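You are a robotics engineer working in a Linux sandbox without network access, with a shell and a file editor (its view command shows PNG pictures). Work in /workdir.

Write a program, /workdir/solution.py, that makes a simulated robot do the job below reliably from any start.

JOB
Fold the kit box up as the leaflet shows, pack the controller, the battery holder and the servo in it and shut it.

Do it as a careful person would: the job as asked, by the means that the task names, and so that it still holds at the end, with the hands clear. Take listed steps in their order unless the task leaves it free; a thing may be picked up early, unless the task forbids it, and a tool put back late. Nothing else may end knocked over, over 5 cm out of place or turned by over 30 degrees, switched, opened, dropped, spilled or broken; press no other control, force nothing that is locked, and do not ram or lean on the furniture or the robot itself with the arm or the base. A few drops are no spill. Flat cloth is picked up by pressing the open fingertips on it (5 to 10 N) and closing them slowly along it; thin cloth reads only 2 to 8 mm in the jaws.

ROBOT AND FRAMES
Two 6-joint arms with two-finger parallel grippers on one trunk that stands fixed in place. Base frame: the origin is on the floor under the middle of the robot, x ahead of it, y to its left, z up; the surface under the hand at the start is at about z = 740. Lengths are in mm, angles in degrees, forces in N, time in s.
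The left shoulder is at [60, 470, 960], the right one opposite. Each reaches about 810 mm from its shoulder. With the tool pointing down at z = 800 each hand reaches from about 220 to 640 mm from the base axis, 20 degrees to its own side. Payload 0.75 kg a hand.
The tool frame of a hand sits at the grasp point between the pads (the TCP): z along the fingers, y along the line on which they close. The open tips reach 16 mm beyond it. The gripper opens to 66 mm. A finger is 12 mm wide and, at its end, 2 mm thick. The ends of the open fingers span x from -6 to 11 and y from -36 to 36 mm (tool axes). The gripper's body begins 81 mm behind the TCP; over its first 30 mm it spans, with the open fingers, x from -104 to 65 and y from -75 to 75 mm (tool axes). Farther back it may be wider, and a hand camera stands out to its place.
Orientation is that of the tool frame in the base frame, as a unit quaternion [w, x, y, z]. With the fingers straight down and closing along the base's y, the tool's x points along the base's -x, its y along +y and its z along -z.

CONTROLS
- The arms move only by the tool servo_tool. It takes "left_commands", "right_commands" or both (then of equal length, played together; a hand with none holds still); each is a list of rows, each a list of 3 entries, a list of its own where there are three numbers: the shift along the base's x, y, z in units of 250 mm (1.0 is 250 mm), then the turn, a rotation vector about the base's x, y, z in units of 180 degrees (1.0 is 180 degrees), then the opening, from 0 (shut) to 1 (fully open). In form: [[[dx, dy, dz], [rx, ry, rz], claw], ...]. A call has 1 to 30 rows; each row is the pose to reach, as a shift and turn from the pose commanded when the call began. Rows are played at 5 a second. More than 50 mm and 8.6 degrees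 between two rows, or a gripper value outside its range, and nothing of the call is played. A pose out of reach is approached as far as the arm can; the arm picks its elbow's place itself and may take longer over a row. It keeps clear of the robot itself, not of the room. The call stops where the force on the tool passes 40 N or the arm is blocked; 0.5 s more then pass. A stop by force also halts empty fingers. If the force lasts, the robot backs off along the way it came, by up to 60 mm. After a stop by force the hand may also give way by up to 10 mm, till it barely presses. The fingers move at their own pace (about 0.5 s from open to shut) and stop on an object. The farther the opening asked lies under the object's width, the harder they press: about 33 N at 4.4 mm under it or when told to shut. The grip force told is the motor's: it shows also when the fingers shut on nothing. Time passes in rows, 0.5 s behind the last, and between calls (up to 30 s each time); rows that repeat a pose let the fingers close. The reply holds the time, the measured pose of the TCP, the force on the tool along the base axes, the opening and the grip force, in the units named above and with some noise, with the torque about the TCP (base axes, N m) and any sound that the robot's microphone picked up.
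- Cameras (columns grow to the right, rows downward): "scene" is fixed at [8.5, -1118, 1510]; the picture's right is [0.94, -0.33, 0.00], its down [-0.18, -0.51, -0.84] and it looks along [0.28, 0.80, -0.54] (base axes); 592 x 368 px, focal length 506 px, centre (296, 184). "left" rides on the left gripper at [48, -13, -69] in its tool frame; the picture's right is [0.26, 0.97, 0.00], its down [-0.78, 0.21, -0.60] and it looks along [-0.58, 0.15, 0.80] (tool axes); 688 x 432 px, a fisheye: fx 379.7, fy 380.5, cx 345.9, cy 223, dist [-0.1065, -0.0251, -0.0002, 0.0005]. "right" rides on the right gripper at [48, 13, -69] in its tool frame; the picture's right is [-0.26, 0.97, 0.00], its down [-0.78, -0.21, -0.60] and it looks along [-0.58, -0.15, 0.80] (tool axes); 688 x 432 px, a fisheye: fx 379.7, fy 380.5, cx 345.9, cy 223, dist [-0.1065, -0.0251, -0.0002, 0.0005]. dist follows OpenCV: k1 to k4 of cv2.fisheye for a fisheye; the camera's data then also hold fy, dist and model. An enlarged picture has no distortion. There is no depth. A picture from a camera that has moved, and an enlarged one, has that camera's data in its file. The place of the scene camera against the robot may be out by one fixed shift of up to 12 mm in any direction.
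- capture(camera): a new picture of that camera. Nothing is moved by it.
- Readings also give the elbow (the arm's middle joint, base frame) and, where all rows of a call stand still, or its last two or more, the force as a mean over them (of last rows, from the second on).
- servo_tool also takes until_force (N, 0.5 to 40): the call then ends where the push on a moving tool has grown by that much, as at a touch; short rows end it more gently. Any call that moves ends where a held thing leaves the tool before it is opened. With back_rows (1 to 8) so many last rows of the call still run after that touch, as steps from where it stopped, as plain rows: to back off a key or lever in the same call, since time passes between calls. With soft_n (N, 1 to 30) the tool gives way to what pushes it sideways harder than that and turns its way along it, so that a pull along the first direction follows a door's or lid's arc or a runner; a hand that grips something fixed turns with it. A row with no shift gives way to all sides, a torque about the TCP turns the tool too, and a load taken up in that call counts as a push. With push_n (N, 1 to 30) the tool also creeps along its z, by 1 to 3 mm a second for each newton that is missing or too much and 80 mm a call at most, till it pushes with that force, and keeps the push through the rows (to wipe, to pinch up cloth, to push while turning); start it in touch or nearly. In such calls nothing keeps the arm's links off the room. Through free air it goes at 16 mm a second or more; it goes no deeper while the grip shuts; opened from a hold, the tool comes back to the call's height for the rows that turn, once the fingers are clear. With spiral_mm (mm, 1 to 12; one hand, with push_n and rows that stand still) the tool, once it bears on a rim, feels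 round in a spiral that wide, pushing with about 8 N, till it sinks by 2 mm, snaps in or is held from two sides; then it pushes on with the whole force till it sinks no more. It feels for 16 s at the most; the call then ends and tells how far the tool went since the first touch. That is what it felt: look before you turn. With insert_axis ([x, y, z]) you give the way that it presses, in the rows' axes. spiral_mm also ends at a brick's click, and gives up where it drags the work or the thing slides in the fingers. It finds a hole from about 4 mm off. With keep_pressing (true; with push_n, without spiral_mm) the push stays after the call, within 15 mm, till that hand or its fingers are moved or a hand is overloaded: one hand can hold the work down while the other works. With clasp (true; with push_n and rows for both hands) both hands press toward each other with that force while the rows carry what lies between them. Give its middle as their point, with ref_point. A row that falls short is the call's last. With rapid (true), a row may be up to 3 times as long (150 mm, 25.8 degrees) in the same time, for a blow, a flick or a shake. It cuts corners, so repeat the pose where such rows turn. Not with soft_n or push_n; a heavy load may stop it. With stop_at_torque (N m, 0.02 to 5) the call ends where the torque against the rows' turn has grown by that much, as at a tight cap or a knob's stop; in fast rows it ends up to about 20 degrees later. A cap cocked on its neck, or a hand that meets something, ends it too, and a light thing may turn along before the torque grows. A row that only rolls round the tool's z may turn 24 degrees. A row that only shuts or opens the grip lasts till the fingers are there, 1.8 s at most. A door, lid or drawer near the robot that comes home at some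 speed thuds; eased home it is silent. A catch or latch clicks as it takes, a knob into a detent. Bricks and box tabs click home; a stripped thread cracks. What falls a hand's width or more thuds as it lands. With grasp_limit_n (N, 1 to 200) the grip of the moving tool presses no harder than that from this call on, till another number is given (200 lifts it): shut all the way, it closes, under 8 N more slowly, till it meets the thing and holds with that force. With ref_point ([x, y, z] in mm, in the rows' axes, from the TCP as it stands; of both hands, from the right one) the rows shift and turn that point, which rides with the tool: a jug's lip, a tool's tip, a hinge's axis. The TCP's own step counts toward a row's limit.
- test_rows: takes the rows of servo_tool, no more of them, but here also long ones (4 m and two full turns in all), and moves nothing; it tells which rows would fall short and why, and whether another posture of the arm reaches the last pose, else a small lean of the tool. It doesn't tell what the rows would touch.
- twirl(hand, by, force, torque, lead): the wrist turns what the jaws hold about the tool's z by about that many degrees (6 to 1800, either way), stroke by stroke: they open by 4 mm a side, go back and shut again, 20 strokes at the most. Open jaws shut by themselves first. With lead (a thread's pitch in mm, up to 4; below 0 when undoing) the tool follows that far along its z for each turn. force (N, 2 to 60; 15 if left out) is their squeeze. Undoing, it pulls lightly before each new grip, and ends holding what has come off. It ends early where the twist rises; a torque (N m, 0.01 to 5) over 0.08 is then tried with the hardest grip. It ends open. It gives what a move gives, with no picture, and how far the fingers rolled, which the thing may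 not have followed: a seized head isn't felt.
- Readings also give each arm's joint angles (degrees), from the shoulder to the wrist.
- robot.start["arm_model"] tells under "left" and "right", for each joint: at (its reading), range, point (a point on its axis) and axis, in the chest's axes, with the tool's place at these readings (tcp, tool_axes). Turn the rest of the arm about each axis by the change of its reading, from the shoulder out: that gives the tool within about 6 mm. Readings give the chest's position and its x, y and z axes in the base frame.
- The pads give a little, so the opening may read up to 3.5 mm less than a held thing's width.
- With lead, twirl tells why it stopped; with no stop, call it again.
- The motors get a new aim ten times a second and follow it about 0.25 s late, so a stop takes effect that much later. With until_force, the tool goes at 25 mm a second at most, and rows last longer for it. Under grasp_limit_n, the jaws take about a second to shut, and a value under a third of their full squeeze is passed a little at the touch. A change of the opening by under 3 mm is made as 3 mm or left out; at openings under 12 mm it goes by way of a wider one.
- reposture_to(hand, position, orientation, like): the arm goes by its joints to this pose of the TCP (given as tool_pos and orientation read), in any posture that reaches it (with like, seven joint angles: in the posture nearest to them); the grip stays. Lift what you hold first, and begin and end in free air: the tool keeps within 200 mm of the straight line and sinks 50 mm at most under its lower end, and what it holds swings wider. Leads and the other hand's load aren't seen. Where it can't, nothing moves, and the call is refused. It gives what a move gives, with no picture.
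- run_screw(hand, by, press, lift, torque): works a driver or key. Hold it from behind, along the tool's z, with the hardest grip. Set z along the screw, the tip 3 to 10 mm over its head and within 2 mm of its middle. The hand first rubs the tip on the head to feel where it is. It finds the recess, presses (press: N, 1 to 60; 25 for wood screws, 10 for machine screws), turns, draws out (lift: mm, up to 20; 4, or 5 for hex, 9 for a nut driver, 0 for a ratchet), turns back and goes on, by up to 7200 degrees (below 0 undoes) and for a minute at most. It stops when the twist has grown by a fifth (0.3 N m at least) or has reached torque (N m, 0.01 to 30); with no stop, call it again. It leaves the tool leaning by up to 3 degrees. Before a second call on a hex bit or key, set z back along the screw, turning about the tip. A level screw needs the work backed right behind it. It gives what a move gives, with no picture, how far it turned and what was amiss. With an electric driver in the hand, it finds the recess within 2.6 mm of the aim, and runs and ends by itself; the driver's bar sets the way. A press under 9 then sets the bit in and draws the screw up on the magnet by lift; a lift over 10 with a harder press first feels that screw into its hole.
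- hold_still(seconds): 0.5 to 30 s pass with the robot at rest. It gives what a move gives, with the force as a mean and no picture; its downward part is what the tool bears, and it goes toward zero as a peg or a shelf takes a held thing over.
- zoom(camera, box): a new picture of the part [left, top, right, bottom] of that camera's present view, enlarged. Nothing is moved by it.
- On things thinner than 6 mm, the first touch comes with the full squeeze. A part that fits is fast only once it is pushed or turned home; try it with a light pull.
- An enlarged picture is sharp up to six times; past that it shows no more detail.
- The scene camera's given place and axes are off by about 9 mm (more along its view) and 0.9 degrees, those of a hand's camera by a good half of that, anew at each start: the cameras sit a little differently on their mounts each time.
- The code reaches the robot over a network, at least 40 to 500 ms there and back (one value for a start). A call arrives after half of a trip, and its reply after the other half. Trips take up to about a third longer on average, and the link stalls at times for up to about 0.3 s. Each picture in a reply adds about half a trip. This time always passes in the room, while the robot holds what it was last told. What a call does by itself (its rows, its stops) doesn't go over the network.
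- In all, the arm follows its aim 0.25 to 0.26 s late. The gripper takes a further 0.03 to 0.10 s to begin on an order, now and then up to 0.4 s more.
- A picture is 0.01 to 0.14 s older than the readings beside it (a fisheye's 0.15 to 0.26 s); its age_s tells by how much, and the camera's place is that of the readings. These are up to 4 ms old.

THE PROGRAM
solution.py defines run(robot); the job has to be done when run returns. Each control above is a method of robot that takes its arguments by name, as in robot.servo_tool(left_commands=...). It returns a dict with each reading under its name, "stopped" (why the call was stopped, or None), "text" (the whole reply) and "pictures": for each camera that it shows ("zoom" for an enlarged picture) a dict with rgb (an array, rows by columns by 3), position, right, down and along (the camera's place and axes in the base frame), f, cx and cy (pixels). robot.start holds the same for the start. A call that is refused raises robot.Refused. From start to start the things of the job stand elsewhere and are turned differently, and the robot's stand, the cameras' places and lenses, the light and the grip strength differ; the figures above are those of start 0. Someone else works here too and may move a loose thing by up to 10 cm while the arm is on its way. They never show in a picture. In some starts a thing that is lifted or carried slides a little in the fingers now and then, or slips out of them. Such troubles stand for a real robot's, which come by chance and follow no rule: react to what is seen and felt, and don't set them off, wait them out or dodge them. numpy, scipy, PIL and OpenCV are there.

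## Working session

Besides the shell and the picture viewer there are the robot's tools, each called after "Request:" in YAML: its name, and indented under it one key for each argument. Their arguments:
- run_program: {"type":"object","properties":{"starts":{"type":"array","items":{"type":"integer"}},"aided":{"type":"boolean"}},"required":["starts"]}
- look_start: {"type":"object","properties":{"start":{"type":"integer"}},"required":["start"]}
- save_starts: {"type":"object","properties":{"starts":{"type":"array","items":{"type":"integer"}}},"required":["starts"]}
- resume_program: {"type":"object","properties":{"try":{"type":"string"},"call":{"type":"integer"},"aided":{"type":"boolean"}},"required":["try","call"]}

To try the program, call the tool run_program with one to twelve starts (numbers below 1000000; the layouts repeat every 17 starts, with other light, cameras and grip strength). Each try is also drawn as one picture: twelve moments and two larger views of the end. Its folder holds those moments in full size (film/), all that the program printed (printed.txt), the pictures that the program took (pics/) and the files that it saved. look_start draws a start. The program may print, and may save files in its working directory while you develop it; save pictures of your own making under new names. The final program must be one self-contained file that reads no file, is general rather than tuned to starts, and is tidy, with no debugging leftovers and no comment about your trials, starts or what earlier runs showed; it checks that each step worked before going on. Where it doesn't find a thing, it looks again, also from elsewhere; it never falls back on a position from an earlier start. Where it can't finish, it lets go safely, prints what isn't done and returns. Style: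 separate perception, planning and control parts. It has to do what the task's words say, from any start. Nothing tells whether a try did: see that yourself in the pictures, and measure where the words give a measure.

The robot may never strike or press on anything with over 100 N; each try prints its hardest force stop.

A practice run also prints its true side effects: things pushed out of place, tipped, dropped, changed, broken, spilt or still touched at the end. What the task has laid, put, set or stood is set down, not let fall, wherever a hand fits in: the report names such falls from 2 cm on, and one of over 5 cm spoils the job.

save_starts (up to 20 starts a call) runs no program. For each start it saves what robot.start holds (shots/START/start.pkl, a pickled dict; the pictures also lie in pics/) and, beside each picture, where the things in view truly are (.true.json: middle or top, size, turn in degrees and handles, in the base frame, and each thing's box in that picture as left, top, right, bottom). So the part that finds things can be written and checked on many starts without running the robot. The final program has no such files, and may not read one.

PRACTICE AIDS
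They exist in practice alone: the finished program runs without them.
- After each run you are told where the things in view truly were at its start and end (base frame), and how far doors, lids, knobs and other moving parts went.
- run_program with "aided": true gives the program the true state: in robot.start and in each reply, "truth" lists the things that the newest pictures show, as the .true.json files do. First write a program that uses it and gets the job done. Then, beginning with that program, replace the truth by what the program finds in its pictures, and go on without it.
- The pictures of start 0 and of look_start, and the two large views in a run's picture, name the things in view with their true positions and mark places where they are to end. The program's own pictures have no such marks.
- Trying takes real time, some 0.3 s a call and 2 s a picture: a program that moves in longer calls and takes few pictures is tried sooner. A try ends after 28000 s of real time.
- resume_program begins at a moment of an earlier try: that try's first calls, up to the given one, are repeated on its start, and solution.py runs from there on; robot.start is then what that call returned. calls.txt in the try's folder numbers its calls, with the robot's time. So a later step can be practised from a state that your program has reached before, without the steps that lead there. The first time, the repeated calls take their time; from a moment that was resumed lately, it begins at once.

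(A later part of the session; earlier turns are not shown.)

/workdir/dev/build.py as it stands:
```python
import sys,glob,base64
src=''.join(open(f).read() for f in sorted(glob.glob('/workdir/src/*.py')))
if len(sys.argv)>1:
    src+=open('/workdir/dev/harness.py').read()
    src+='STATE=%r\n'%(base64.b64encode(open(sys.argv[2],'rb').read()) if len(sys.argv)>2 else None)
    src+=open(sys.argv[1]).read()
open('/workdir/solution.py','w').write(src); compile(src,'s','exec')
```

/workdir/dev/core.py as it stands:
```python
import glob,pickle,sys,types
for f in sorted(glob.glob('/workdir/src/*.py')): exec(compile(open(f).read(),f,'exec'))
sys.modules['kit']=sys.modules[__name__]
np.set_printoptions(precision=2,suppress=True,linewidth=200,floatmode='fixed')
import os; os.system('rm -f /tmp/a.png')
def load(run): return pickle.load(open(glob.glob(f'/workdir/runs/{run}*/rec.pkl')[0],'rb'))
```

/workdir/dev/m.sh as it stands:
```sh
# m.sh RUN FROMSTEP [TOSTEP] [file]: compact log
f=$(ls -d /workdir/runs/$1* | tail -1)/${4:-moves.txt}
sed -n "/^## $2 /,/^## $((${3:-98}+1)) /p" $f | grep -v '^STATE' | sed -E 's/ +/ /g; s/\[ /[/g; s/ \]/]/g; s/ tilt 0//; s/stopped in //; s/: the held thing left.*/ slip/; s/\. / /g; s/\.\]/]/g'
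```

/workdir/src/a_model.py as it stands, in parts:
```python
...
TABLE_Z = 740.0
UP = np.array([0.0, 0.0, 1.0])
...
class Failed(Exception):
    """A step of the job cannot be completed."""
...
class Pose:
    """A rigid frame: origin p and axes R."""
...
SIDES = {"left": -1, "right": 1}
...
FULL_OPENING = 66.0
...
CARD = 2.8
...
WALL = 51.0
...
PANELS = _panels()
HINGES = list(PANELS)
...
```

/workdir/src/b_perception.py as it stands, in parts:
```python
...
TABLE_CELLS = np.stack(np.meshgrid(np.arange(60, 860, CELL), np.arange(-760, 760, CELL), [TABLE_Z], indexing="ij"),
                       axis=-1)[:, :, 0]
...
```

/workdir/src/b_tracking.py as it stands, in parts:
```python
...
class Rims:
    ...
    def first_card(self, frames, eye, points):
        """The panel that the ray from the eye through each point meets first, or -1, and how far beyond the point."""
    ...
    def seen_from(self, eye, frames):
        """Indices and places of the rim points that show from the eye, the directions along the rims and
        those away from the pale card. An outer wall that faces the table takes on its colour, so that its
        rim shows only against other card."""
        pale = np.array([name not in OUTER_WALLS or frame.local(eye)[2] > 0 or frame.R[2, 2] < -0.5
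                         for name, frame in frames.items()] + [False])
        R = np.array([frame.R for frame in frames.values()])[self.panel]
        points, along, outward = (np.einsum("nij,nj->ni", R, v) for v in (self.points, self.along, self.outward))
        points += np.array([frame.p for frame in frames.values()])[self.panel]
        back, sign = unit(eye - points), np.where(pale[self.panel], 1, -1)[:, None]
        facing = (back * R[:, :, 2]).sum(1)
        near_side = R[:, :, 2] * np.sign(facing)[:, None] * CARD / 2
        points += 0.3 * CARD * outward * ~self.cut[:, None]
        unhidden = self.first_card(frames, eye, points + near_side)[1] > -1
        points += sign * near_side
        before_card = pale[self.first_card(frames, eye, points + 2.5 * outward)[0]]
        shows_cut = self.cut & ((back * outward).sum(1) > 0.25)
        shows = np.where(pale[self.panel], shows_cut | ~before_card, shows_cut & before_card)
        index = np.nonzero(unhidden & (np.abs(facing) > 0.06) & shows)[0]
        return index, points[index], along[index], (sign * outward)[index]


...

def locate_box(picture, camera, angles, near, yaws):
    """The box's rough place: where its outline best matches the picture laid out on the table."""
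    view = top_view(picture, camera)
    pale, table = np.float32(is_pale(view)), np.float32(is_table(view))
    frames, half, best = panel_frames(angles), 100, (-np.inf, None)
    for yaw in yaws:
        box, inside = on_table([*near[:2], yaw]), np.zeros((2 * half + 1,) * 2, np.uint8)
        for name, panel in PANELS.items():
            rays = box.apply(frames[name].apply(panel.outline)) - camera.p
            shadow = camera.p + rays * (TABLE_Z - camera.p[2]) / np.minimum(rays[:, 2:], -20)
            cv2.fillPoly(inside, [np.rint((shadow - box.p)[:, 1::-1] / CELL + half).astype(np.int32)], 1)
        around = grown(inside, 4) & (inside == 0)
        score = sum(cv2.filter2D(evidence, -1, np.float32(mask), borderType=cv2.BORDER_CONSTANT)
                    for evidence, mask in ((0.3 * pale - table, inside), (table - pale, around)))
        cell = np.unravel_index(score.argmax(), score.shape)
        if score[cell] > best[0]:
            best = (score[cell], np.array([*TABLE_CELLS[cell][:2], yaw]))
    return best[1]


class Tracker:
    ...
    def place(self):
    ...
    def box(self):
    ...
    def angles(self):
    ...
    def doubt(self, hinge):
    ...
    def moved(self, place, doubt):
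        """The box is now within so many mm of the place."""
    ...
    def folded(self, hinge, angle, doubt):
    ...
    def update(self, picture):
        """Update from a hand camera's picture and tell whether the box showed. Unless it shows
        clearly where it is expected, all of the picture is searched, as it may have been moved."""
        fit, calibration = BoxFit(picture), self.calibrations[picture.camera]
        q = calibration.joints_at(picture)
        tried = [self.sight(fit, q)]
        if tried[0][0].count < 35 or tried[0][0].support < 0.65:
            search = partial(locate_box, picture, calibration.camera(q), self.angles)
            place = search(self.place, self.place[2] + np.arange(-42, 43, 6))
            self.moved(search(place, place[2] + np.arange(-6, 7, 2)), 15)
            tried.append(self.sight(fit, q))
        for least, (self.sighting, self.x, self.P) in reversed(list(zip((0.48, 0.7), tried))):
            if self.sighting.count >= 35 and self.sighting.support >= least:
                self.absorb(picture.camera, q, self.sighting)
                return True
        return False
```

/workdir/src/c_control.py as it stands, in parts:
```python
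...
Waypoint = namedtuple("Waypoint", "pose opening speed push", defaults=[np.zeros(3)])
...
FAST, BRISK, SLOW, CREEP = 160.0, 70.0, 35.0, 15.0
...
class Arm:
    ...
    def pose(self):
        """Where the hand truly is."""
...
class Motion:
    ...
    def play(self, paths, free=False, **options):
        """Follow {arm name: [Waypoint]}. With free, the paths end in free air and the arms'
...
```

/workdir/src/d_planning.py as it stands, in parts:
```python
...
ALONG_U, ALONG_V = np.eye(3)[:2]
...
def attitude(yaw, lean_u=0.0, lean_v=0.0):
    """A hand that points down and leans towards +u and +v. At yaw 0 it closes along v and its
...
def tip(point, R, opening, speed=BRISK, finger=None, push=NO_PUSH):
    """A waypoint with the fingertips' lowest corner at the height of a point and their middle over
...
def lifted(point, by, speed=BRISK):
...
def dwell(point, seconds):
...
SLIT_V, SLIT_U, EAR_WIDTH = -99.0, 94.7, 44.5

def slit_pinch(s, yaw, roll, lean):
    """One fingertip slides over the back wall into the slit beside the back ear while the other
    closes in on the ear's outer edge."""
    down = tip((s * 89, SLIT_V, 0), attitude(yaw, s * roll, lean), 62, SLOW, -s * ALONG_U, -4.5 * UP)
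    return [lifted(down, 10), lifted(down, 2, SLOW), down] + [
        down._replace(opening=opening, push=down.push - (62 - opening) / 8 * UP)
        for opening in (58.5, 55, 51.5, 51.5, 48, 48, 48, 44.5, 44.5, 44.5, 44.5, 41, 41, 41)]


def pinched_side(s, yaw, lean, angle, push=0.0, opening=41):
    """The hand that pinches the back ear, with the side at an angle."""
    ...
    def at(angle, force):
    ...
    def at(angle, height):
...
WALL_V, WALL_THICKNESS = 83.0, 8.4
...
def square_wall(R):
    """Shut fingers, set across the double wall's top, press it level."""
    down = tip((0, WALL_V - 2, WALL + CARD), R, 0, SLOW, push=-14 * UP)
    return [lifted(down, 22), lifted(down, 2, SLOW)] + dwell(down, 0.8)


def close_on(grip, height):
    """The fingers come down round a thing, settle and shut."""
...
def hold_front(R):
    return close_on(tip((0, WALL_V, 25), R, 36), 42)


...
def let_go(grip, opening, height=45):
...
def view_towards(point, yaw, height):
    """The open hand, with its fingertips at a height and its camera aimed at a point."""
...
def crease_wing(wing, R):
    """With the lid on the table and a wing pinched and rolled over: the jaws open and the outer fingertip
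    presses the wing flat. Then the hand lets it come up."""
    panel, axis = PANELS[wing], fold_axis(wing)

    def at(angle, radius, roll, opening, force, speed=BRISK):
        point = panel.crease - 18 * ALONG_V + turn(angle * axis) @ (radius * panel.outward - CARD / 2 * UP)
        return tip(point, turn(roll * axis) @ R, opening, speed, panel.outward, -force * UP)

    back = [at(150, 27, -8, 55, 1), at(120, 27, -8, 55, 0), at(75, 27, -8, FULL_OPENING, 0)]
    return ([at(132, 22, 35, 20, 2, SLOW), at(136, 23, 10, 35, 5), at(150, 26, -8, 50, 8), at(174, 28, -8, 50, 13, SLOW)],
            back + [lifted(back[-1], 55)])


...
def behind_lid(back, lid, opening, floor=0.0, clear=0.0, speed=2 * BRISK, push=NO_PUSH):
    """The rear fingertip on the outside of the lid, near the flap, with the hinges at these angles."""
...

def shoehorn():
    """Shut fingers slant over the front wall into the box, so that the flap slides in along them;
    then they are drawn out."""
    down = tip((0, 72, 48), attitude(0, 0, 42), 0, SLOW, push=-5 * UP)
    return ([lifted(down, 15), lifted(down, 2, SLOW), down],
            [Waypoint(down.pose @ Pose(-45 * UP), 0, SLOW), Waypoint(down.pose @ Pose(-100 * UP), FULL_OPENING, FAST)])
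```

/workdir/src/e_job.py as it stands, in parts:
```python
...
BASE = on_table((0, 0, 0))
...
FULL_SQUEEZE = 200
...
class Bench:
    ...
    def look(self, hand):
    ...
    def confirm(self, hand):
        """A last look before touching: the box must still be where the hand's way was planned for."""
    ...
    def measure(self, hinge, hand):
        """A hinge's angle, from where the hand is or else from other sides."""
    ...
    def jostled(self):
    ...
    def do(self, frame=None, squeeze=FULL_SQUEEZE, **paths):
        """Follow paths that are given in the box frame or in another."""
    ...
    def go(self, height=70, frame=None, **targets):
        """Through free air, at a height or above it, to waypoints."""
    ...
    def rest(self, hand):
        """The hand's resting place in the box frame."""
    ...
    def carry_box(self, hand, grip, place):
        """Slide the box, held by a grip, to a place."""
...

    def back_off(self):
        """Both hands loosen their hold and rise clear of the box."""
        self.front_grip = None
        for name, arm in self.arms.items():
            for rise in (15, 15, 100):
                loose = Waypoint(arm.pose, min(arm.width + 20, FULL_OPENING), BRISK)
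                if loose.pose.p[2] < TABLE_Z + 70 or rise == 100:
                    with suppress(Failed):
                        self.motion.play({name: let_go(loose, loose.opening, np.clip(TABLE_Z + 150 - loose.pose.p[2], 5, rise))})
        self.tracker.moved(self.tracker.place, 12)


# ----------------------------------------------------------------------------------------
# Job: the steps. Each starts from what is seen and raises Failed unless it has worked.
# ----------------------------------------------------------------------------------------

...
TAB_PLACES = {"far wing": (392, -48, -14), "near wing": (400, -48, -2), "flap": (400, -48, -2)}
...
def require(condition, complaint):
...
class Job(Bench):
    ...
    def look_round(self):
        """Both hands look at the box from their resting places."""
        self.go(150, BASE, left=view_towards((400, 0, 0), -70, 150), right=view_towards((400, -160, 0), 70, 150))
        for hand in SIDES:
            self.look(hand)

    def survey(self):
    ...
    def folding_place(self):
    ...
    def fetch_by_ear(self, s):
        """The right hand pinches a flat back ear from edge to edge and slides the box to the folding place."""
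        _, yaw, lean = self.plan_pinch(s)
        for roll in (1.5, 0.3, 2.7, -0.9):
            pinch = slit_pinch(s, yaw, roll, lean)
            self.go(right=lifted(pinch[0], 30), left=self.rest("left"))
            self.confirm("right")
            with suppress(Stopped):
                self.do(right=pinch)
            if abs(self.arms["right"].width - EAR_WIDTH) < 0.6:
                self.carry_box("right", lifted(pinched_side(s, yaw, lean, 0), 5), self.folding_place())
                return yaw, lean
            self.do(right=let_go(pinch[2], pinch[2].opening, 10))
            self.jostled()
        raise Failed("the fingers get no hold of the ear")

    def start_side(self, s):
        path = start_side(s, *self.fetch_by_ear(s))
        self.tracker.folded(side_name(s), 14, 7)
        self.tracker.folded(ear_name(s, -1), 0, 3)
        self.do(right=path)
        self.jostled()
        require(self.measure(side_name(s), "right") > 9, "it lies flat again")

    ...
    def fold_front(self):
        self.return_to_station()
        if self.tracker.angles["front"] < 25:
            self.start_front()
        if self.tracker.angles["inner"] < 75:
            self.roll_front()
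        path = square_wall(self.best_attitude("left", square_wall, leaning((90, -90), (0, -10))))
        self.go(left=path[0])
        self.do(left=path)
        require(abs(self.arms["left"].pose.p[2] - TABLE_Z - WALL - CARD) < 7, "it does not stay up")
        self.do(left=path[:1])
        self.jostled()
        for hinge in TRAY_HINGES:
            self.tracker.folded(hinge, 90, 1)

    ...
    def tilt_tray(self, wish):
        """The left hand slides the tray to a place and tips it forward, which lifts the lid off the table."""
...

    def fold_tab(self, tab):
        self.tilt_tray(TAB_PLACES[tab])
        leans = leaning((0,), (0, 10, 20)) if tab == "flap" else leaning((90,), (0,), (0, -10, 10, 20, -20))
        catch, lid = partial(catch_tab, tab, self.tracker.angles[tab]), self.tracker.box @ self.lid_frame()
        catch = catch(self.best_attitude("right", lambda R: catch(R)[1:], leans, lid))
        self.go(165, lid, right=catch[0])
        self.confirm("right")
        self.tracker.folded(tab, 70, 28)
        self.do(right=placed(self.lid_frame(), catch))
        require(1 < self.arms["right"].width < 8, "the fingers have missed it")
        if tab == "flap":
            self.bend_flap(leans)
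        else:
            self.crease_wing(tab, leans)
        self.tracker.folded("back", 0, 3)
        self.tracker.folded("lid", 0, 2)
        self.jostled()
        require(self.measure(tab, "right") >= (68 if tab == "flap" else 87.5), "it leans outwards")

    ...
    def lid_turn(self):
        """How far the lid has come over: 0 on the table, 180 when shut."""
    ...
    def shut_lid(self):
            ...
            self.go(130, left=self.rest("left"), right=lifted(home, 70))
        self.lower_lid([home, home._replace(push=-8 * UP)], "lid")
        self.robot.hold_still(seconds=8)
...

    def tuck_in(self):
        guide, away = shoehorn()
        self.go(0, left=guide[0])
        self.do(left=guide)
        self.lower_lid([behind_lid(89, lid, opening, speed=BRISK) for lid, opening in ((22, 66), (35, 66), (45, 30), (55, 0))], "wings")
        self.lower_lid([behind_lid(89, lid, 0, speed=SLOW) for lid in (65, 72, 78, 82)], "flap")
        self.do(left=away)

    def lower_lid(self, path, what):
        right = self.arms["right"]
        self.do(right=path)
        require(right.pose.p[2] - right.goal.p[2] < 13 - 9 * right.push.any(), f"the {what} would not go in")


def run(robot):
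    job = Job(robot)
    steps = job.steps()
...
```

View /tmp/a.png

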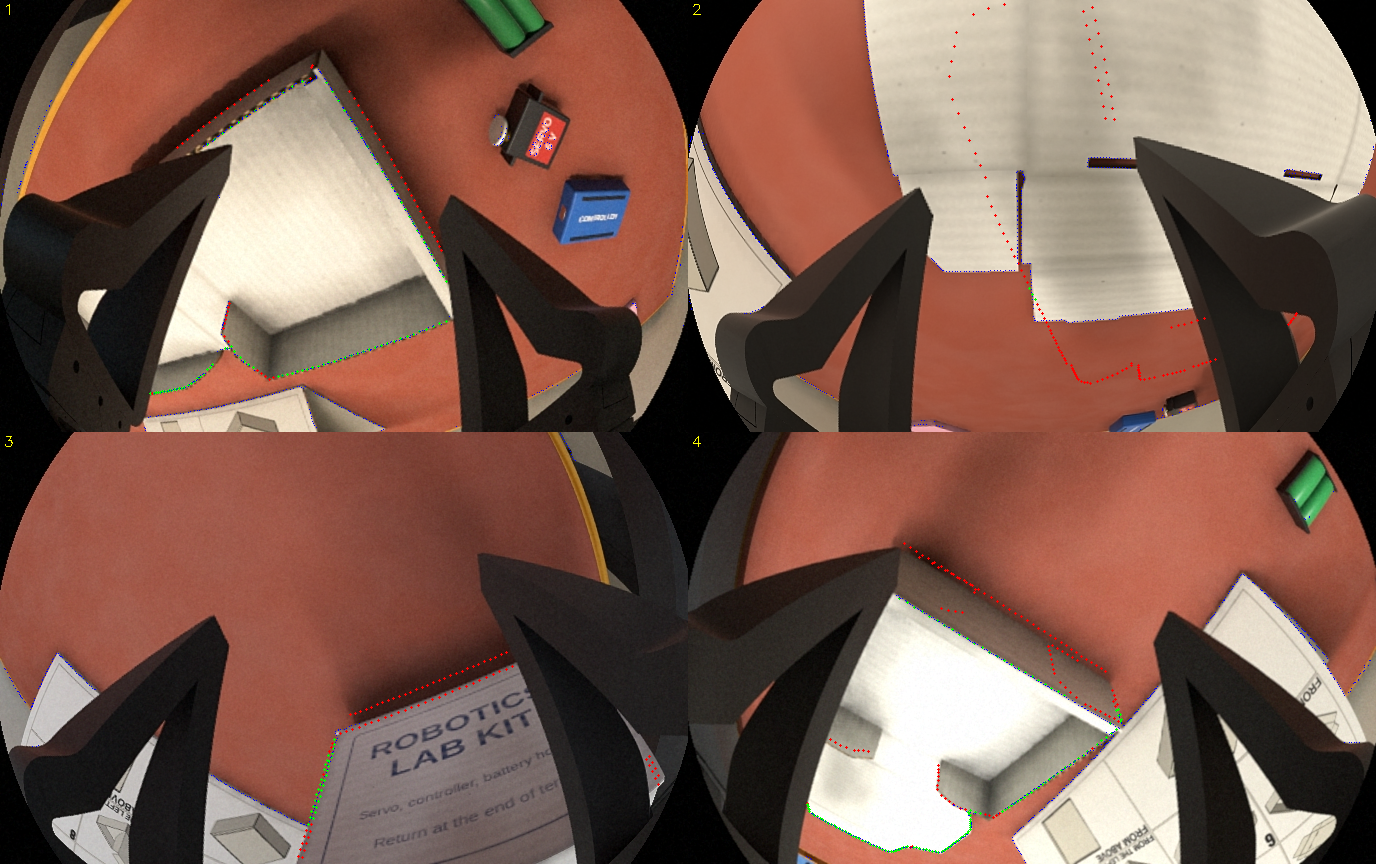

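```bash
cd /workdir && grep -hE ' r  *\[ *-?1[0-9][0-9] +-(9[0-9]|10[0-9]) +-?[0-4]\]' runs/066*/moves.txt runs/069*/moves.txt | sed -E 's/ +/ /g' ; python3 - <<'EOF'
p='src/b_tracking.py'; s=open(p).read()
s=s.replace('''        points += 0.3 * CARD * outward * ~self.cut[:, None]
        unhidden = self.first_card(frames, eye, points + near_side)[1] > -1
        points += sign * near_side
''','''        creased = outward * ~self.cut[:, None]
        unhidden = self.first_card(frames, eye, points + near_side - 2 * creased)[1] > -1
        points += sign * near_side + 0.3 * CARD * creased
''')
s=s.replace('''        cell = np.unravel_index(score.argmax(), score.shape)
''','''        score[TABLE_CELLS[..., 0] > FARTHEST_BOX] = -np.inf
        cell = np.unravel_index(score.argmax(), score.shape)
''').replace('''def locate_box(picture, camera, angles, near, yaws):
    """The box's rough place: where its outline best matches the picture laid out on the table."""''','''FARTHEST_BOX = 570.0


def locate_box(picture, camera, angles, near, yaws):
    """The box's rough place: where, within the arms' reach, its outline best matches the picture laid out on the table."""''')
s=s.replace('''            if self.sighting.count >= 35 and self.sighting.support >= least:''','''            if self.sighting.count >= max(35, tried[0][0].count) and self.sighting.support >= least:''')
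open(p,'w').write(s)

p='src/d_planning.py'; s=open(p).read()
s=s.replace("def slit_pinch(s, yaw, roll, lean):","def slit_pinch(s, yaw, roll, lean, force=4.5):").replace("-s * ALONG_U, -4.5 * UP)","-s * ALONG_U, -force * UP)")
s=s.replace("push=down.push - (62 - opening) / 8 * UP)","push=down.push * (1 + (62 - opening) / 36))")
s=s.replace("R, 0, SLOW, push=-14 * UP)\n    return [lifted(down, 22)","R, 0, SLOW, push=-11 * UP)\n    return [lifted(down, 22)")
s=s.replace("at(174, 28, -8, 50, 13, SLOW)","at(174, 28, -8, 50, 10.5, SLOW)")
s=s.replace("close_on(tip((0, WALL_V, 25), R, 36), 42)","close_on(tip((0, WALL_V, 25), R, 48), 42)")
a=s.index('def shoehorn')
s=s[:a]+'''def before_flap(v, height, speed=SLOW, force=0.0):
    """Shut fingers that slant in over the front wall, out of the lid's way."""
    return tip((0, v, height), attitude(0, 0, 42), 0, speed, push=-force * UP)


STEADY_TRAY = [before_flap(72, 63), before_flap(72, 50), before_flap(72, 48, force=5)]
MAKE_WAY = [before_flap(76, 62), before_flap(102, 80, BRISK)]
PUSH_FLAP = [before_flap(84, 80), before_flap(69, 75)]
GUIDE_FLAP = [before_flap(71, 60, 25)]
LEAVE_FLAP = [before_flap(100, 75), before_flap(135, 120, FAST)._replace(opening=FULL_OPENING)]
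'''
open(p,'w').write(s)

p='src/e_job.py'; s=open(p).read()
a=s.index('    def back_off'); b=s.index('# ----',a)
s=s[:a]+'''    def back_off(self):
        """Both hands loosen their hold and draw back from the box."""
        self.front_grip = None
        for step in (15, 15, 40):
            low = {name: Waypoint(arm.pose, min(arm.width + 20, FULL_OPENING), BRISK)
                   for name, arm in self.arms.items() if arm.pose.p[2] < TABLE_Z + 100 or arm.width < FULL_OPENING - 10}
            if low:
                with suppress(Failed):
                    self.motion.play({name: dwell(loose, 0.4) + [loose._replace(pose=loose.pose @ Pose(-step * UP))]
                                      for name, loose in low.items()}, grasp_limit_n=FULL_SQUEEZE)
        self.tracker.moved(self.tracker.place, 12)
        self.tracker.folded("floor", 0, 0.5)


'''+s[b:]
s=s.replace('''        """Both hands look at the box from their resting places."""
        self.go(150, BASE, left=view_towards((400, 0, 0), -70, 150), right=view_towards((400, -160, 0), 70, 150))
        for hand in SIDES:
            self.look(hand)
''','''        """Both hands look where the box is and how far its panels stand up."""
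        views = {"left": view_towards((400, -20, 0), -75, 170), "right": view_towards((400, -160, 0), 75, 170)}
        height = 230 if self.lid_turn() > 35 else 150
        self.go(height, BASE, **views)
        for hand in SIDES:
            self.look(hand)
        for hinge in HINGES:
            if self.tracker.doubt(hinge) > 6 and hinge != "top":
                with suppress(Failed):
                    self.measure(hinge, "left" if PANELS[hinge].crease[1] > 0 or self.lid_turn() > 35 else "right")
                self.go(height, BASE, **views)
''')
a=s.index('        for roll in (1.5, 0.3'); b=s.index('    def start_side')
s=s[:a]+'''        right, force = self.arms["right"], 4.0 - 0.5 * s
        for roll in (1.5, 0.3, 2.7, -0.9):
            pinch = slit_pinch(s, yaw, roll, lean, force)
            self.go(right=lifted(pinch[0], 30), left=self.rest("left"))
            self.confirm("right")
            with suppress(Stopped):
                self.do(right=pinch)
                if abs(right.width - EAR_WIDTH) < 0.6:
                    break
            force *= 0.6 if right.width > EAR_WIDTH else 1.2
            self.do(right=let_go(pinch[2], pinch[2].opening, 10))
            self.jostled()
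        else:
            raise Failed("the fingers get no hold of the ear")
        self.carry_box("right", lifted(pinched_side(s, yaw, lean, 0), 5), self.folding_place())
        require(right.width > EAR_WIDTH - 1.5, "it has slipped out of the fingers")
        return yaw, lean

'''+s[b:]
s=s.replace('''slides the box to the folding place."""
        _, yaw''','''slides the box to the folding place.
        A fingertip that sticks before the slit was pressed too hard, one that skates over it too lightly."""
        _, yaw''')
s=s.replace('require(abs(self.arms["left"].pose.p[2] - TABLE_Z - WALL - CARD) < 7,','require(self.arms["left"].pose.p[2] > TABLE_Z + WALL - 10,')
a=s.index('    def tuck_in'); b=s.index('    def lower_lid')
s=s[:a]+'''    def tuck_in(self):
        """The right hand lowers the lid while the left one steadies the tray and then holds the flap back."""
        def lid(*angles):
            return [behind_lid(89, angle, np.interp(angle, [35, 55], [FULL_OPENING, 0]), speed=BRISK if angle < 60 else SLOW)
                    for angle in angles]

        self.go(0, left=STEADY_TRAY[0])
        self.do(left=STEADY_TRAY)
        self.lower_lid("wings", right=lid(22, 35, 45, 55))
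        self.do(left=MAKE_WAY)
        self.lower_lid("wings", right=lid(63, 70))
        self.do(left=PUSH_FLAP)
        self.lower_lid("flap", left=GUIDE_FLAP, right=lid(75, 80))
        self.do(left=LEAVE_FLAP)

'''+s[b:]
s=s.replace('''    def lower_lid(self, path, what):
        right = self.arms["right"]
        self.do(right=path)
''','''    def lower_lid(self, what, **paths):
        right = self.arms["right"]
        self.do(**paths)
''').replace('self.lower_lid([home, home._replace(push=-8 * UP)], "lid")','self.lower_lid("lid", right=[home, home._replace(push=-4.5 * UP)])').replace("13 - 9 * right.push.any()","13 - 6 * right.push.any()")
a=s.index('    def fold_tab'); b=s.index('        self.tilt_tray(TAB_PLACES[tab])')
s=s[:a]+'''    def fold_tab(self, tab):
        least = 68 if tab == "flap" else 87.5
        if self.tracker.angles[tab] >= least and self.tracker.doubt(tab) < 4:
            return
'''+s[b:]
s=s.replace('>= (68 if tab == "flap" else 87.5),','>= least,')
open(p,'w').write(s)
EOF
cd dev; export OMP_NUM_THREADS=1; sed -i 's/Pool(5)/Pool(2)/' ev.py; python3 ev.py /tmp/e2.pkl 066 068 069_start17 069_start22 069_start24;  python3 evd.py /tmp/e1.pkl /tmp/e2.pkl | grep -v 'start17 2[0-9][24]'
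```

```text
 31 t45 r [ 117 -100 2] e [-3.2 -1.1 1.8] F [-8 -6 23] w44.5 22N
 45 t81 r [-118 -100 1] e [ 2.3 -0.6 1.3] F [ 3 1 20] w44.5 23N
 47 t72 r [-120 -99 0] e [-0.4 -0.1 1.2] F [-1 0 20] w44.6 16N
 60 t111 r [120 -97 3] e [-0.3 2.4 3.2] F [-4 -2 18] w42.5 4N
 65 t120 r [118 -99 1] e [-2.1 0.3 0.4] F [-2 -2 22] w44.4 16N
 39 t63 r [115 -99 3] e [-4.6 -0.1 2.5] F [-4 -5 32] w49.9 24N
 43 t70 r [115 -97 3] e [-4.7 1.8 2.8] F [-9 -4 27] w48.6 20N
 47 t77 r [120 -99 3] e [0. 0. 0.] F [-1 -2 1] w44.8 6N
 60 t105 r [118 -98 2] e [-1.9 0.6 1.9] F [ 1 3 21] w44.5 13N
 74 t141 r [-116 -100 3] e [ 3.5 -0.6 3.5] F [ 3 -4 23] w47.7 21N
 78 t150 r [-118 -101 1] e [ 1.5 -1.5 1.1] F [ 1 -7 18] w44.5 15N
 24 t34 r [117 -99 1] e [-3.2 -0.4 1.5] F [-2 -2 30] w44.3 20N
 37 t69 r [-117 -100 1] e [ 2.8 -0.7 2.3] F [ 3 0 21] w44.0 19N
 52 t94 r [-118 -99 0] e [ 2.3 -0.5 1. ] F [ 3 1 21] w44.3 21N
152 looks; fails 8 support pct [0.40 0.66 0.73 0.82] angles seen 69 of 132 err pct [ 0.78  2.76 11.13 21.33]
068 117 r NO 110 0.47 [-2, 1, 1]  -> NO 83 0.42 [-2, 1, 1] 
068 136 l ok 101 0.62 [-2, 8, 0]  -> ok 101 0.83 [-2, 8, 0] 
068 146 l ok 130 0.72 [4, 3, 0]  -> ok 88 0.75 [3, 5, 0] 
068 156 l ok 111 0.76 [277, -215, 3]  -> ok 88 0.82 [-1, 6, 0] 
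068 171 r ok 92 0.57 [-3, 0, 1]  -> ok 69 0.59 [-1, 2, 1] 
068 184 l ok 180 0.85 [1, 5, 0] l+3 -> ok 160 1.00 [1, 5, 0] l+1
start17 221 l ok 118 0.77 [6, -1, -2] b+9 l? -> NO 36 0.38 [8, -20, -1] b? l?
start17 231 l ok 78 0.52 [5, -18, -1] b? l? -> ok 67 0.56 [4, -3, -3] b? l?
start17 241 l ok 112 0.72 [6, -1, -2] b+12 l? -> ok 66 0.57 [4, -3, -3] b+21 l?
start22 50 r NO 9 0.08 [-4, 134, 16] fs? -> NO 9 0.08 [-4, 134, 16] fs?
start22 93 r ok 158 0.93 [-1, 0, 1] nfe+9 nbe-0 -> ok 161 0.94 [-1, 0, 1] nfe+9 nbe-0
start24 74 r ok 100 0.83 [-1, 4, 0] fbe-4 nfe? -> ok 100 0.83 [-1, 4, 0] fbe-4 nfe?
start24 112 l ok 141 0.57 [-8, 10, 0] f+5 t? i? -> ok 141 0.68 [-8, 9, 0] f+5 t? i?
start24 113 r ok 192 0.80 [-5, 5, 0] f-6 t? i? -> ok 156 0.77 [-5, 5, 0] f-6 t? i?
start24 121 l ok 143 0.65 [-6, 2, 1] t-11 i? -> ok 143 0.74 [-6, 2, 1] t-11 i?
start24 122 r ok 198 0.83 [-5, 5, 0] t-13 i? -> ok 168 0.82 [-6, 5, 0] t-13 i?
```

```bash
cd /workdir && echo 'def exp(j,r): todo(j,0,retry=True)' > dev/exp.py && python3 dev/build.py dev/exp.py && cd dev && python3 dry2.py 0 | tail -6
```

```text
== start 0
 88s start_side:349 | r 531 q5=18 JUMP 28 TABLE 18
 224s hold_front:109 | l 538 HANDS 33
 227s hold_front:111 | l 519 HANDS 32
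 228s tilt_tray:458 | l 516 HANDS 34
  400s stations 400,-4 400,-4 392,-14 400,-2 400,-2 400,-4 380,-8 cpu 4
```

Request:
run_program:
  starts: [39,41,28,21]
  aided: true

```text
start 39: the program ran to its end; ended at 497 s after 214 calls; force stops 0; side effects: none; picture: runs/071_start39/film.png
truly, at the start (base frame, mm): kit box middle [400.0, -238.0, 741.0], turned 151.0 degrees; controller middle [506.0, -9.0, 750.0], turned -158.0 degrees; kit box inside top [400.0, -239.0, 743.0], turned 151.0 degrees; battery holder middle [338.0, 175.0, 750.0], turned -144.0 degrees; servo middle [453.0, 95.0, 750.0], turned -124.0 degrees; kit box right side middle [298.0, -181.0, 741.0], turned to 0.0 degrees (shut 90.0, open 0.0); kit box right front ear middle [352.0, -83.0, 741.0], turned to -0.0 degrees (shut 90.0, open 0.0); kit box back wall middle [347.0, -336.0, 741.0], turned to -0.0 degrees (shut 90.0, open 0.0); kit box right back ear middle [244.0, -279.0, 741.0], turned to 0.0 degrees (shut 90.0, open 0.0); kit box front wall middle [454.0, -139.0, 741.0], turned to -0.0 degrees (shut 90.0, open 0.0); kit box wall top middle [468.0, -114.0, 741.0], turned to -0.0 degrees (shut 90.0, open 0.0); kit box left side middle [503.0, -294.0, 741.0], turned to 0.0 degrees (shut 90.0, open 0.0); kit box inner wall middle [482.0, -89.0, 741.0], turned to -0.0 degrees (shut 90.0, open 0.0); kit box left back ear middle [449.0, -392.0, 741.0], turned to 0.0 degrees (shut 90.0, open 0.0); kit box left front ear middle [557.0, -195.0, 741.0], turned to -0.0 degrees (shut 90.0, open 0.0); kit box lid middle [295.0, -430.0, 741.0], turned to 0.0 degrees (shut 90.0, open 0.0)
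truly, at the end (base frame, mm): kit box wall top middle [388.0, 54.0, 793.0], turned to 89.3 degrees (shut 90.0, open 0.0); kit box inner wall middle [388.0, 50.0, 767.0], turned to 89.9 degrees (shut 90.0, open 0.0); kit box front wall middle [389.0, 57.0, 767.0], turned to 89.4 degrees (shut 90.0, open 0.0); kit box lid flap middle [387.0, 46.0, 765.0], turned to 85.2 degrees (shut 90.0, open 0.0); kit box lid middle [377.0, -36.0, 789.0], turned to 94.5 degrees (shut 90.0, open 0.0); kit box right lid wing middle [292.0, -22.0, 769.0], turned to 92.6 degrees (shut 90.0, open 0.0); kit box right side middle [287.0, -17.0, 767.0], turned to 90.0 degrees (shut 90.0, open 0.0); kit box left lid wing middle [462.0, -44.0, 769.0], turned to 92.4 degrees (shut 90.0, open 0.0); kit box left side middle [468.0, -41.0, 767.0], turned to 90.0 degrees (shut 90.0, open 0.0); kit box back wall middle [366.0, -116.0, 767.0], turned to 87.7 degrees (shut 90.0, open 0.0); leaflet middle [750.0, -339.0, 873.0], turned -96.0 degrees
truly, parts that move: kit box right side turns from 90 (shut) to 0 (open) degrees: 0 at the start, 0 to 157.9 on the way, 90 at the end; kit box right front ear turns from 90 (shut) to 0 (open) degrees: -0 at the start, -68.7 to 149.8 on the way, 89.6 at the end; kit box back wall turns from 90 (shut) to 0 (open) degrees: -0 at the start, -0.1 to 87.7 on the way, 87.7 at the end; kit box right back ear turns from 90 (shut) to 0 (open) degrees: 0 at the start, -68.6 to 155.6 on the way, 90.5 at the end; kit box front wall turns from 90 (shut) to 0 (open) degrees: -0 at the start, -0 to 90.5 on the way, 89.4 at the end; kit box wall top turns from 90 (shut) to 0 (open) degrees: -0 at the start, -0 to 97.6 on the way, 89.3 at the end; kit box left side turns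 from 90 (shut) to 0 (open) degrees: 0 at the start, -0.1 to 158.5 on the way, 90 at the end; kit box inner wall turns from 90 (shut) to 0 (open) degrees: -0 at the start, -0 to 101.6 on the way, 89.9 at the end
Could not roll in the front wall: its tabs have not clicked home.

start 41: the program ran to its end; ended at 485 s after 204 calls; force stops 0; side effects: none; picture: runs/071_start41/film.png
truly, at the start (base frame, mm): kit box middle [351.0, -104.0, 741.0], turned 157.0 degrees; controller middle [344.0, 179.0, 750.0], turned 138.0 degrees; kit box inside top [351.0, -106.0, 743.0], turned 157.0 degrees; battery holder middle [517.0, 268.0, 750.0], turned -95.0 degrees; servo middle [356.0, 290.0, 750.0], turned -73.0 degrees; kit box front wall middle [396.0, -1.0, 741.0], turned to -0.0 degrees (shut 90.0, open 0.0); kit box right side middle [244.0, -58.0, 741.0], turned to 0.0 degrees (shut 90.0, open 0.0); kit box wall top middle [407.0, 25.0, 741.0], turned to -0.0 degrees (shut 90.0, open 0.0); kit box left side middle [459.0, -151.0, 741.0], turned to 0.0 degrees (shut 90.0, open 0.0); kit box back wall middle [307.0, -207.0, 741.0], turned to -0.0 degrees (shut 90.0, open 0.0); kit box right front ear middle [289.0, 45.0, 741.0], turned to -0.0 degrees (shut 90.0, open 0.0); kit box inner wall middle [419.0, 51.0, 741.0], turned to -0.0 degrees (shut 90.0, open 0.0); kit box left front ear middle [503.0, -47.0, 741.0], turned to -0.0 degrees (shut 90.0, open 0.0); kit box right back ear middle [200.0, -160.0, 741.0], turned to 0.0 degrees (shut 90.0, open 0.0); kit box left back ear middle [414.0, -253.0, 741.0], turned to 0.0 degrees (shut 90.0, open 0.0); leaflet middle [640.0, -38.0, 873.0], turned -81.0 degrees
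truly, at the end (base frame, mm): kit box wall top middle [395.0, 54.0, 793.0], turned to 87.5 degrees (shut 90.0, open 0.0); kit box lid flap middle [394.0, 46.0, 773.0], turned to 87.8 degrees (shut 90.0, open 0.0); kit box inner wall middle [394.0, 50.0, 768.0], turned to 91.7 degrees (shut 90.0, open 0.0); kit box front wall middle [395.0, 57.0, 767.0], turned to 89.4 degrees (shut 90.0, open 0.0); kit box lid middle [384.0, -36.0, 793.0], turned to 91.8 degrees (shut 90.0, open 0.0); kit box right lid wing middle [299.0, -22.0, 774.0], turned to 92.6 degrees (shut 90.0, open 0.0); kit box right side middle [294.0, -18.0, 767.0], turned to 90.2 degrees (shut 90.0, open 0.0); kit box left side middle [475.0, -40.0, 767.0], turned to 90.2 degrees (shut 90.0, open 0.0); kit box back wall middle [374.0, -116.0, 767.0], turned to 87.5 degrees (shut 90.0, open 0.0); leaflet middle [641.0, -37.0, 873.0], turned -81.0 degrees
truly, parts that move: kit box front wall turns from 90 (shut) to 0 (open) degrees: -0 at the start, -0 to 90.5 on the way, 89.4 at the end; kit box right side turns from 90 (shut) to 0 (open) degrees: 0 at the start, -0.1 to 158.2 on the way, 90.2 at the end; kit box wall top turns from 90 (shut) to 0 (open) degrees: -0 at the start, -0 to 97.2 on the way, 87.5 at the end; kit box left side turns from 90 (shut) to 0 (open) degrees: 0 at the start, -0.1 to 158.3 on the way, 90.2 at the end; kit box back wall turns from 90 (shut) to 0 (open) degrees: -0 at the start, -0.4 to 87.5 on the way, 87.5 at the end; kit box right front ear turns from 90 (shut) to 0 (open) degrees: -0 at the start, -69.6 to 149.9 on the way, 89.6 at the end; kit box inner wall turns from 90 (shut) to 0 (open) degrees: -0 at the start, -0 to 103.8 on the way, 91.7 at the end; kit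 box left front ear turns from 90 (shut) to 0 (open) degrees: -0 at the start, -69.9 to 149.3 on the way, 89.6 at the end
Could not raise one side: it lies flat again.
Could not pack the battery holder: it has slipped out of the fingers.

start 28: the program ran to its end; ended at 516 s after 224 calls; force stops 1, the hardest at 40 N; side effects: none; picture: runs/071_start28/film.png
truly, at the start (base frame, mm): kit box middle [368.0, -283.0, 741.0], turned 158.0 degrees; controller middle [323.0, 151.0, 750.0], turned -121.0 degrees; kit box inside top [367.0, -285.0, 743.0], turned 158.0 degrees; battery holder middle [472.0, 67.0, 750.0], turned 7.0 degrees; servo middle [306.0, -27.0, 750.0], turned -60.0 degrees; kit box left side middle [476.0, -328.0, 741.0], turned to 0.0 degrees (shut 90.0, open 0.0); kit box left back ear middle [434.0, -431.0, 741.0], turned to 0.0 degrees (shut 90.0, open 0.0); kit box left front ear middle [519.0, -223.0, 741.0], turned to -0.0 degrees (shut 90.0, open 0.0); leaflet middle [672.0, -215.0, 873.0], turned -73.0 degrees; kit box back wall middle [325.0, -387.0, 741.0], turned to -0.0 degrees (shut 90.0, open 0.0); kit box front wall middle [410.0, -179.0, 741.0], turned to -0.0 degrees (shut 90.0, open 0.0); kit box wall top middle [421.0, -153.0, 741.0], turned to -0.0 degrees (shut 90.0, open 0.0); kit box right front ear middle [302.0, -135.0, 741.0], turned to -0.0 degrees (shut 90.0, open 0.0); kit box inner wall middle [432.0, -126.0, 741.0], turned to -0.0 degrees (shut 90.0, open 0.0); kit box right side middle [259.0, -239.0, 741.0], turned to 0.0 degrees (shut 90.0, open 0.0); kit box left lid wing middle [383.0, -530.0, 741.0], turned to 0.0 degrees (shut 90.0, open 0.0)
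truly, at the end (base frame, mm): kit box wall top middle [390.0, 57.0, 793.0], turned to 88.7 degrees (shut 90.0, open 0.0); kit box inner wall middle [389.0, 54.0, 768.0], turned to 90.5 degrees (shut 90.0, open 0.0); kit box front wall middle [390.0, 61.0, 767.0], turned to 89.4 degrees (shut 90.0, open 0.0); kit box lid flap middle [388.0, 49.0, 765.0], turned to 85.1 degrees (shut 90.0, open 0.0); kit box lid middle [378.0, -32.0, 789.0], turned to 94.6 degrees (shut 90.0, open 0.0); kit box right lid wing middle [293.0, -19.0, 769.0], turned to 92.6 degrees (shut 90.0, open 0.0); kit box right side middle [288.0, -14.0, 767.0], turned to 90.1 degrees (shut 90.0, open 0.0); kit box left side middle [470.0, -37.0, 767.0], turned to 89.7 degrees (shut 90.0, open 0.0); kit box back wall middle [368.0, -112.0, 767.0], turned to 87.7 degrees (shut 90.0, open 0.0); leaflet middle [686.0, -211.0, 873.0], turned -77.0 degrees
truly, parts that move: kit box left side turns from 90 (shut) to 0 (open) degrees: 0 at the start, 0 to 147.2 on the way, 89.7 at the end; kit box left back ear turns from 90 (shut) to 0 (open) degrees: 0 at the start, -29 to 155.2 on the way, 90.1 at the end; kit box left front ear turns from 90 (shut) to 0 (open) degrees: -0 at the start, -29.1 to 147.3 on the way, 89.6 at the end; kit box back wall turns from 90 (shut) to 0 (open) degrees: -0 at the start, -0.9 to 87.7 on the way, 87.7 at the end; kit box front wall turns from 90 (shut) to 0 (open) degrees: -0 at the start, -0 to 90.6 on the way, 89.4 at the end; kit box wall top turns from 90 (shut) to 0 (open) degrees: -0 at the start, -0 to 98 on the way, 88.7 at the end; kit box right front ear turns from 90 (shut) to 0 (open) degrees: -0 at the start, -64.7 to 148.2 on the way, 89.6 at the end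; kit box inner wall turns from 90 (shut) to 0 (open) degrees: -0 at the start, -0 to 100.3 on the way, 90.5 at the end
Could not raise one side: it lies flat again.
Could not pack the controller: it has slipped out of the fingers.

start 21: the program ran to its end; ended at 474 s after 201 calls; force stops 1, the hardest at 40 N; side effects: none; picture: runs/071_start21/film.png
truly, at the start (base frame, mm): kit box middle [364.0, -172.0, 741.0], turned -146.0 degrees; controller middle [549.0, 128.0, 750.0], turned 94.0 degrees; kit box inside top [365.0, -173.0, 743.0], turned -146.0 degrees; battery holder middle [304.0, 231.0, 750.0], turned -88.0 degrees; servo middle [428.0, 54.0, 750.0], turned -2.0 degrees; kit box back wall middle [427.0, -265.0, 741.0], turned to -0.0 degrees (shut 90.0, open 0.0); kit box right side middle [267.0, -237.0, 741.0], turned to 0.0 degrees (shut 90.0, open 0.0); kit box right back ear middle [329.0, -330.0, 741.0], turned to 0.0 degrees (shut 90.0, open 0.0); kit box front wall middle [301.0, -79.0, 741.0], turned to -0.0 degrees (shut 90.0, open 0.0); kit box left side middle [461.0, -106.0, 741.0], turned to 0.0 degrees (shut 90.0, open 0.0); kit box right front ear middle [204.0, -144.0, 741.0], turned to -0.0 degrees (shut 90.0, open 0.0); kit box left back ear middle [523.0, -199.0, 741.0], turned to 0.0 degrees (shut 90.0, open 0.0); kit box wall top middle [285.0, -55.0, 741.0], turned to -0.0 degrees (shut 90.0, open 0.0); kit box lid middle [487.0, -353.0, 741.0], turned to 0.0 degrees (shut 90.0, open 0.0); kit box inner wall middle [269.0, -31.0, 741.0], turned to -0.0 degrees (shut 90.0, open 0.0); kit box left front ear middle [398.0, -13.0, 741.0], turned to -0.0 degrees (shut 90.0, open 0.0)
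truly, at the end (base frame, mm): kit box wall top middle [390.0, 49.0, 793.0], turned to 88.0 degrees (shut 90.0, open 0.0); kit box lid flap middle [389.0, 41.0, 770.0], turned to 86.9 degrees (shut 90.0, open 0.0); kit box inner wall middle [390.0, 45.0, 768.0], turned to 91.2 degrees (shut 90.0, open 0.0); kit box front wall middle [390.0, 53.0, 767.0], turned to 89.4 degrees (shut 90.0, open 0.0); kit box lid middle [379.0, -41.0, 792.0], turned to 92.9 degrees (shut 90.0, open 0.0); kit box right lid wing middle [294.0, -27.0, 772.0], turned to 92.7 degrees (shut 90.0, open 0.0); kit box right side middle [289.0, -22.0, 767.0], turned to 90.1 degrees (shut 90.0, open 0.0); kit box left side middle [471.0, -45.0, 767.0], turned to 89.6 degrees (shut 90.0, open 0.0); kit box back wall middle [369.0, -121.0, 767.0], turned to 87.6 degrees (shut 90.0, open 0.0); leaflet middle [758.0, -208.0, 873.0], turned -88.0 degrees
truly, parts that move: kit box back wall turns from 90 (shut) to 0 (open) degrees: -0 at the start, -0.5 to 87.6 on the way, 87.6 at the end; kit box right side turns from 90 (shut) to 0 (open) degrees: 0 at the start, -0.1 to 157.7 on the way, 90.1 at the end; kit box right back ear turns from 90 (shut) to 0 (open) degrees: 0 at the start, -68.1 to 152.6 on the way, 88.8 at the end; kit box front wall turns from 90 (shut) to 0 (open) degrees: -0 at the start, -0 to 90.6 on the way, 89.4 at the end; kit box left side turns from 90 (shut) to 0 (open) degrees: 0 at the start, 0 to 151.6 on the way, 89.6 at the end; kit box right front ear turns from 90 (shut) to 0 (open) degrees: -0 at the start, -68.1 to 149.3 on the way, 89.6 at the end; kit box left back ear turns from 90 (shut) to 0 (open) degrees: 0 at the start, -46.3 to 153.6 on the way, 89.2 at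 the end; kit box wall top turns from 90 (shut) to 0 (open) degrees: -0 at the start, -0 to 97.1 on the way, 88 at the end
Could not raise one side: stopped in row 15 (right hand): the force on the tool passed its limit at 40 N (the readings are from after the stop); the commanded pose is now the measured one.
```

```bash
cd /workdir; sh dev/m.sh 071_start28 4 4; echo; sh dev/m.sh 071_start41 4 4 | head -9; echo; sh dev/m.sh 071_start21 4 4 | head -9
```

```text
## 4 raise one side
 39 t63 r~ [119 -99 39] e [-0.9 -0.4 -1.5] F [2 2 6] w63.0 0N
 39 t63 l~ [-118 384 86] e [1.3 0.7 0.1] F [15 -3 -5] w66.0 0N
[40] look r ok 117 0.87 [367 -285.4 -22.1] T368,-283,-22 
 !! 41 row 13 (right hand): the force on the tool passed its limit at 40 N (the readings are from after th []
 41 t66 r [116 -100 2] e [0 0 0] F [0 2 -1] w45.5 0N
 42 t68 r [118 -99 7] e [-1.5 0.2 -3.1] F [1 0 -11] w61.6 0N
 43 t69 r~ [119 -99 39] e [-1.2 -0.5 -2.1] F [3 0 7] w61.6 0N
 43 t69 l~ [-119 383 87] e [0.3 -0.4 0.5] F [8 -2 -4] w66.0 0N
[44] look r ok 116 0.87 [363.7 -283.7 -22.8] T363,-281,-23 
 45 t79 r [116 -99 1] e [-3.9 -0.5 0.6] F [-7 -4 18] w44.5 14N
 46 t85 r [87 168 6] e [-0.6 -0.5 -0.3] F [-12 -17 3] w44.5 15N
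 !! 47 row 9 (right hand) slip
 48 t91 r [123 -101 36] e [-0.7 -2.3 -4.9] F [-1 1 -9] w58.4 0N
[49] look r ok 118 0.91 [400.2 -54.9 -3] T399,-51,-3 fs=9/8 fbe=1/-0
 50 t93 l [-14 174 99] e [-2 -0.6 -3.4] F [11 -9 -6] w66.0 0N
 50 t93 r [120 -110 44] e [-1.3 -2.6 -5.8] F [18 12 -7] w66.0 0N
 51 t94 l [-18 179 108] e [-1.9 -1.1 -3.8] F [11 -9 -6] w66.0 0N
 51 t94 r [118 -114 54] e [-1.5 -2 -4.7] F [-1 0 -8] w66.0 0N
 52 t96 r [117 -121 89] e [-1.7 -1.2 -4.4] F [0 0 -8] w66.0 0N
 53 t99 l~ [-45 163 168] e [-1.2 -0.8 -1.8] F [-11 12 -3] w66.0 0N
 53 t99 r~ [-25 -239 166] e [-1.9 -1.1 -3.7] F [14 8 -2] w66.0 0N
[54] look l ok 272 0.93 [400.7 -55 -2.8] T399,-51,-3 fbe=-1
[55] look r ok 216 0.84 [399.2 -54.9 -3] T399,-51,-3 
 56 t102 r~ [-120 -100 38] e [-0.2 -1.1 -1.4] F [-1 -3 5] w63.0 0N
 56 t102 l~ [-8 170 86] e [0.4 0.5 -0.2] F [3 -2 6] w66.0 0N
[57] look r ok 140 0.83 [399.2 -54.6 -3] T399,-51,-3 
 58 t107 r [-117 -100 1] e [2.6 -0.9 1.4] F [2 -2 22] w44.5 14N
 59 t112 r [-124 -99 39] e [0.1 0.4 -0.8] F [1 -2 -10] w58.4 0N
[60] look r ok 126 0.80 [398 -53.9 -2.7] T398,-50,-3 ns=20/20 nbe=-1/-0
 61 t117 l~ [-3 72 12] e [-3.1 1.6 -3.2] F [-8 8 6] w0.0 18N
 61 t117 r~ [-115 -50 63] e [0.6 -0.1 1.7] F [2 2 6] w65.9 0N
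 62 t118 l [-2 70 3] e [-1.6 0.3 -2.1] F [-11 14 20] w0.0 17N
[63] look r ok 113 0.93 [398.1 -54.1 -2.8] T398,-50,-3 
 64 t122 r [-24 -49 30] e [-4.3 1.1 5.9] F [-21 -18 23] w66.0 0N
 66 t133 r [-68 -50 71] e [0.8 0 -1.8] F [1 -1 -10] w65.9 0N
[67] look r ok 105 0.97 [398.5 -54.3 -2.8] T398,-50,-3 ns=93/92 nfe=-22?/-34 nbe=-22?/-34
## 5 raise the other side

## 4 raise one side
 23 t34 r~ [119 -100 38] e [-0.9 -1.1 -1.3] F [1 0 5] w61.9 0N
 23 t34 l~ [-42 223 86] e [-1.9 1 -0.5] F [-14 5 4] w65.9 0N
[24] look r ok 123 0.81 [347.5 -105.1 -23.6] T351,-104,-23 
 25 t39 r [115 -99 2] e [-4.6 0.1 2.8] F [-2 -1 23] w44.1 19N
 26 t42 r [169 13 5] e [-0.2 -1.1 -0.1] F [-11 -20 3] w44.1 19N
 !! 27 row 3 (right hand) slip
 28 t49 r [123 -101 35] e [-0.9 -2.2 -4.7] F [-1 0 -8] w58.4 0N
[29] look r ok 116 0.85 [387.2 -64.8 1.6] T390,-64,2 fs=2/0 fbe=1/0

## 4 raise one side
 37 t60 r~ [-120 -96 38] e [-0.2 2.9 -1] F [2 0 6] w61.9 0N
 37 t60 l~ [189 217 86] e [0.1 -0.7 0.2] F [-3 12 4] w65.8 0N
[38] look r ok 138 0.78 [364.7 -170.7 33.9] T364,-172,34 
 39 t65 r [-118 -98 2] e [2.2 0.7 3] F [1 0 21] w44.4 20N
 40 t69 r [-60 70 5] e [-0.6 -0.3 -0.1] F [-14 -8 3] w44.4 19N
 41 t74 r [-124 -98 40] e [-0.2 1.4 -0.3] F [-1 -2 -11] w58.4 0N
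[42] look r ok 150 0.84 [399.2 -55.5 -4.4] T398,-58,-4 ns=19/19 nbe=-0/-0
 43 t78 l~ [0 71 11] e [-0 0.7 -3.7] F [-9 10 3] w0.0 9N
```

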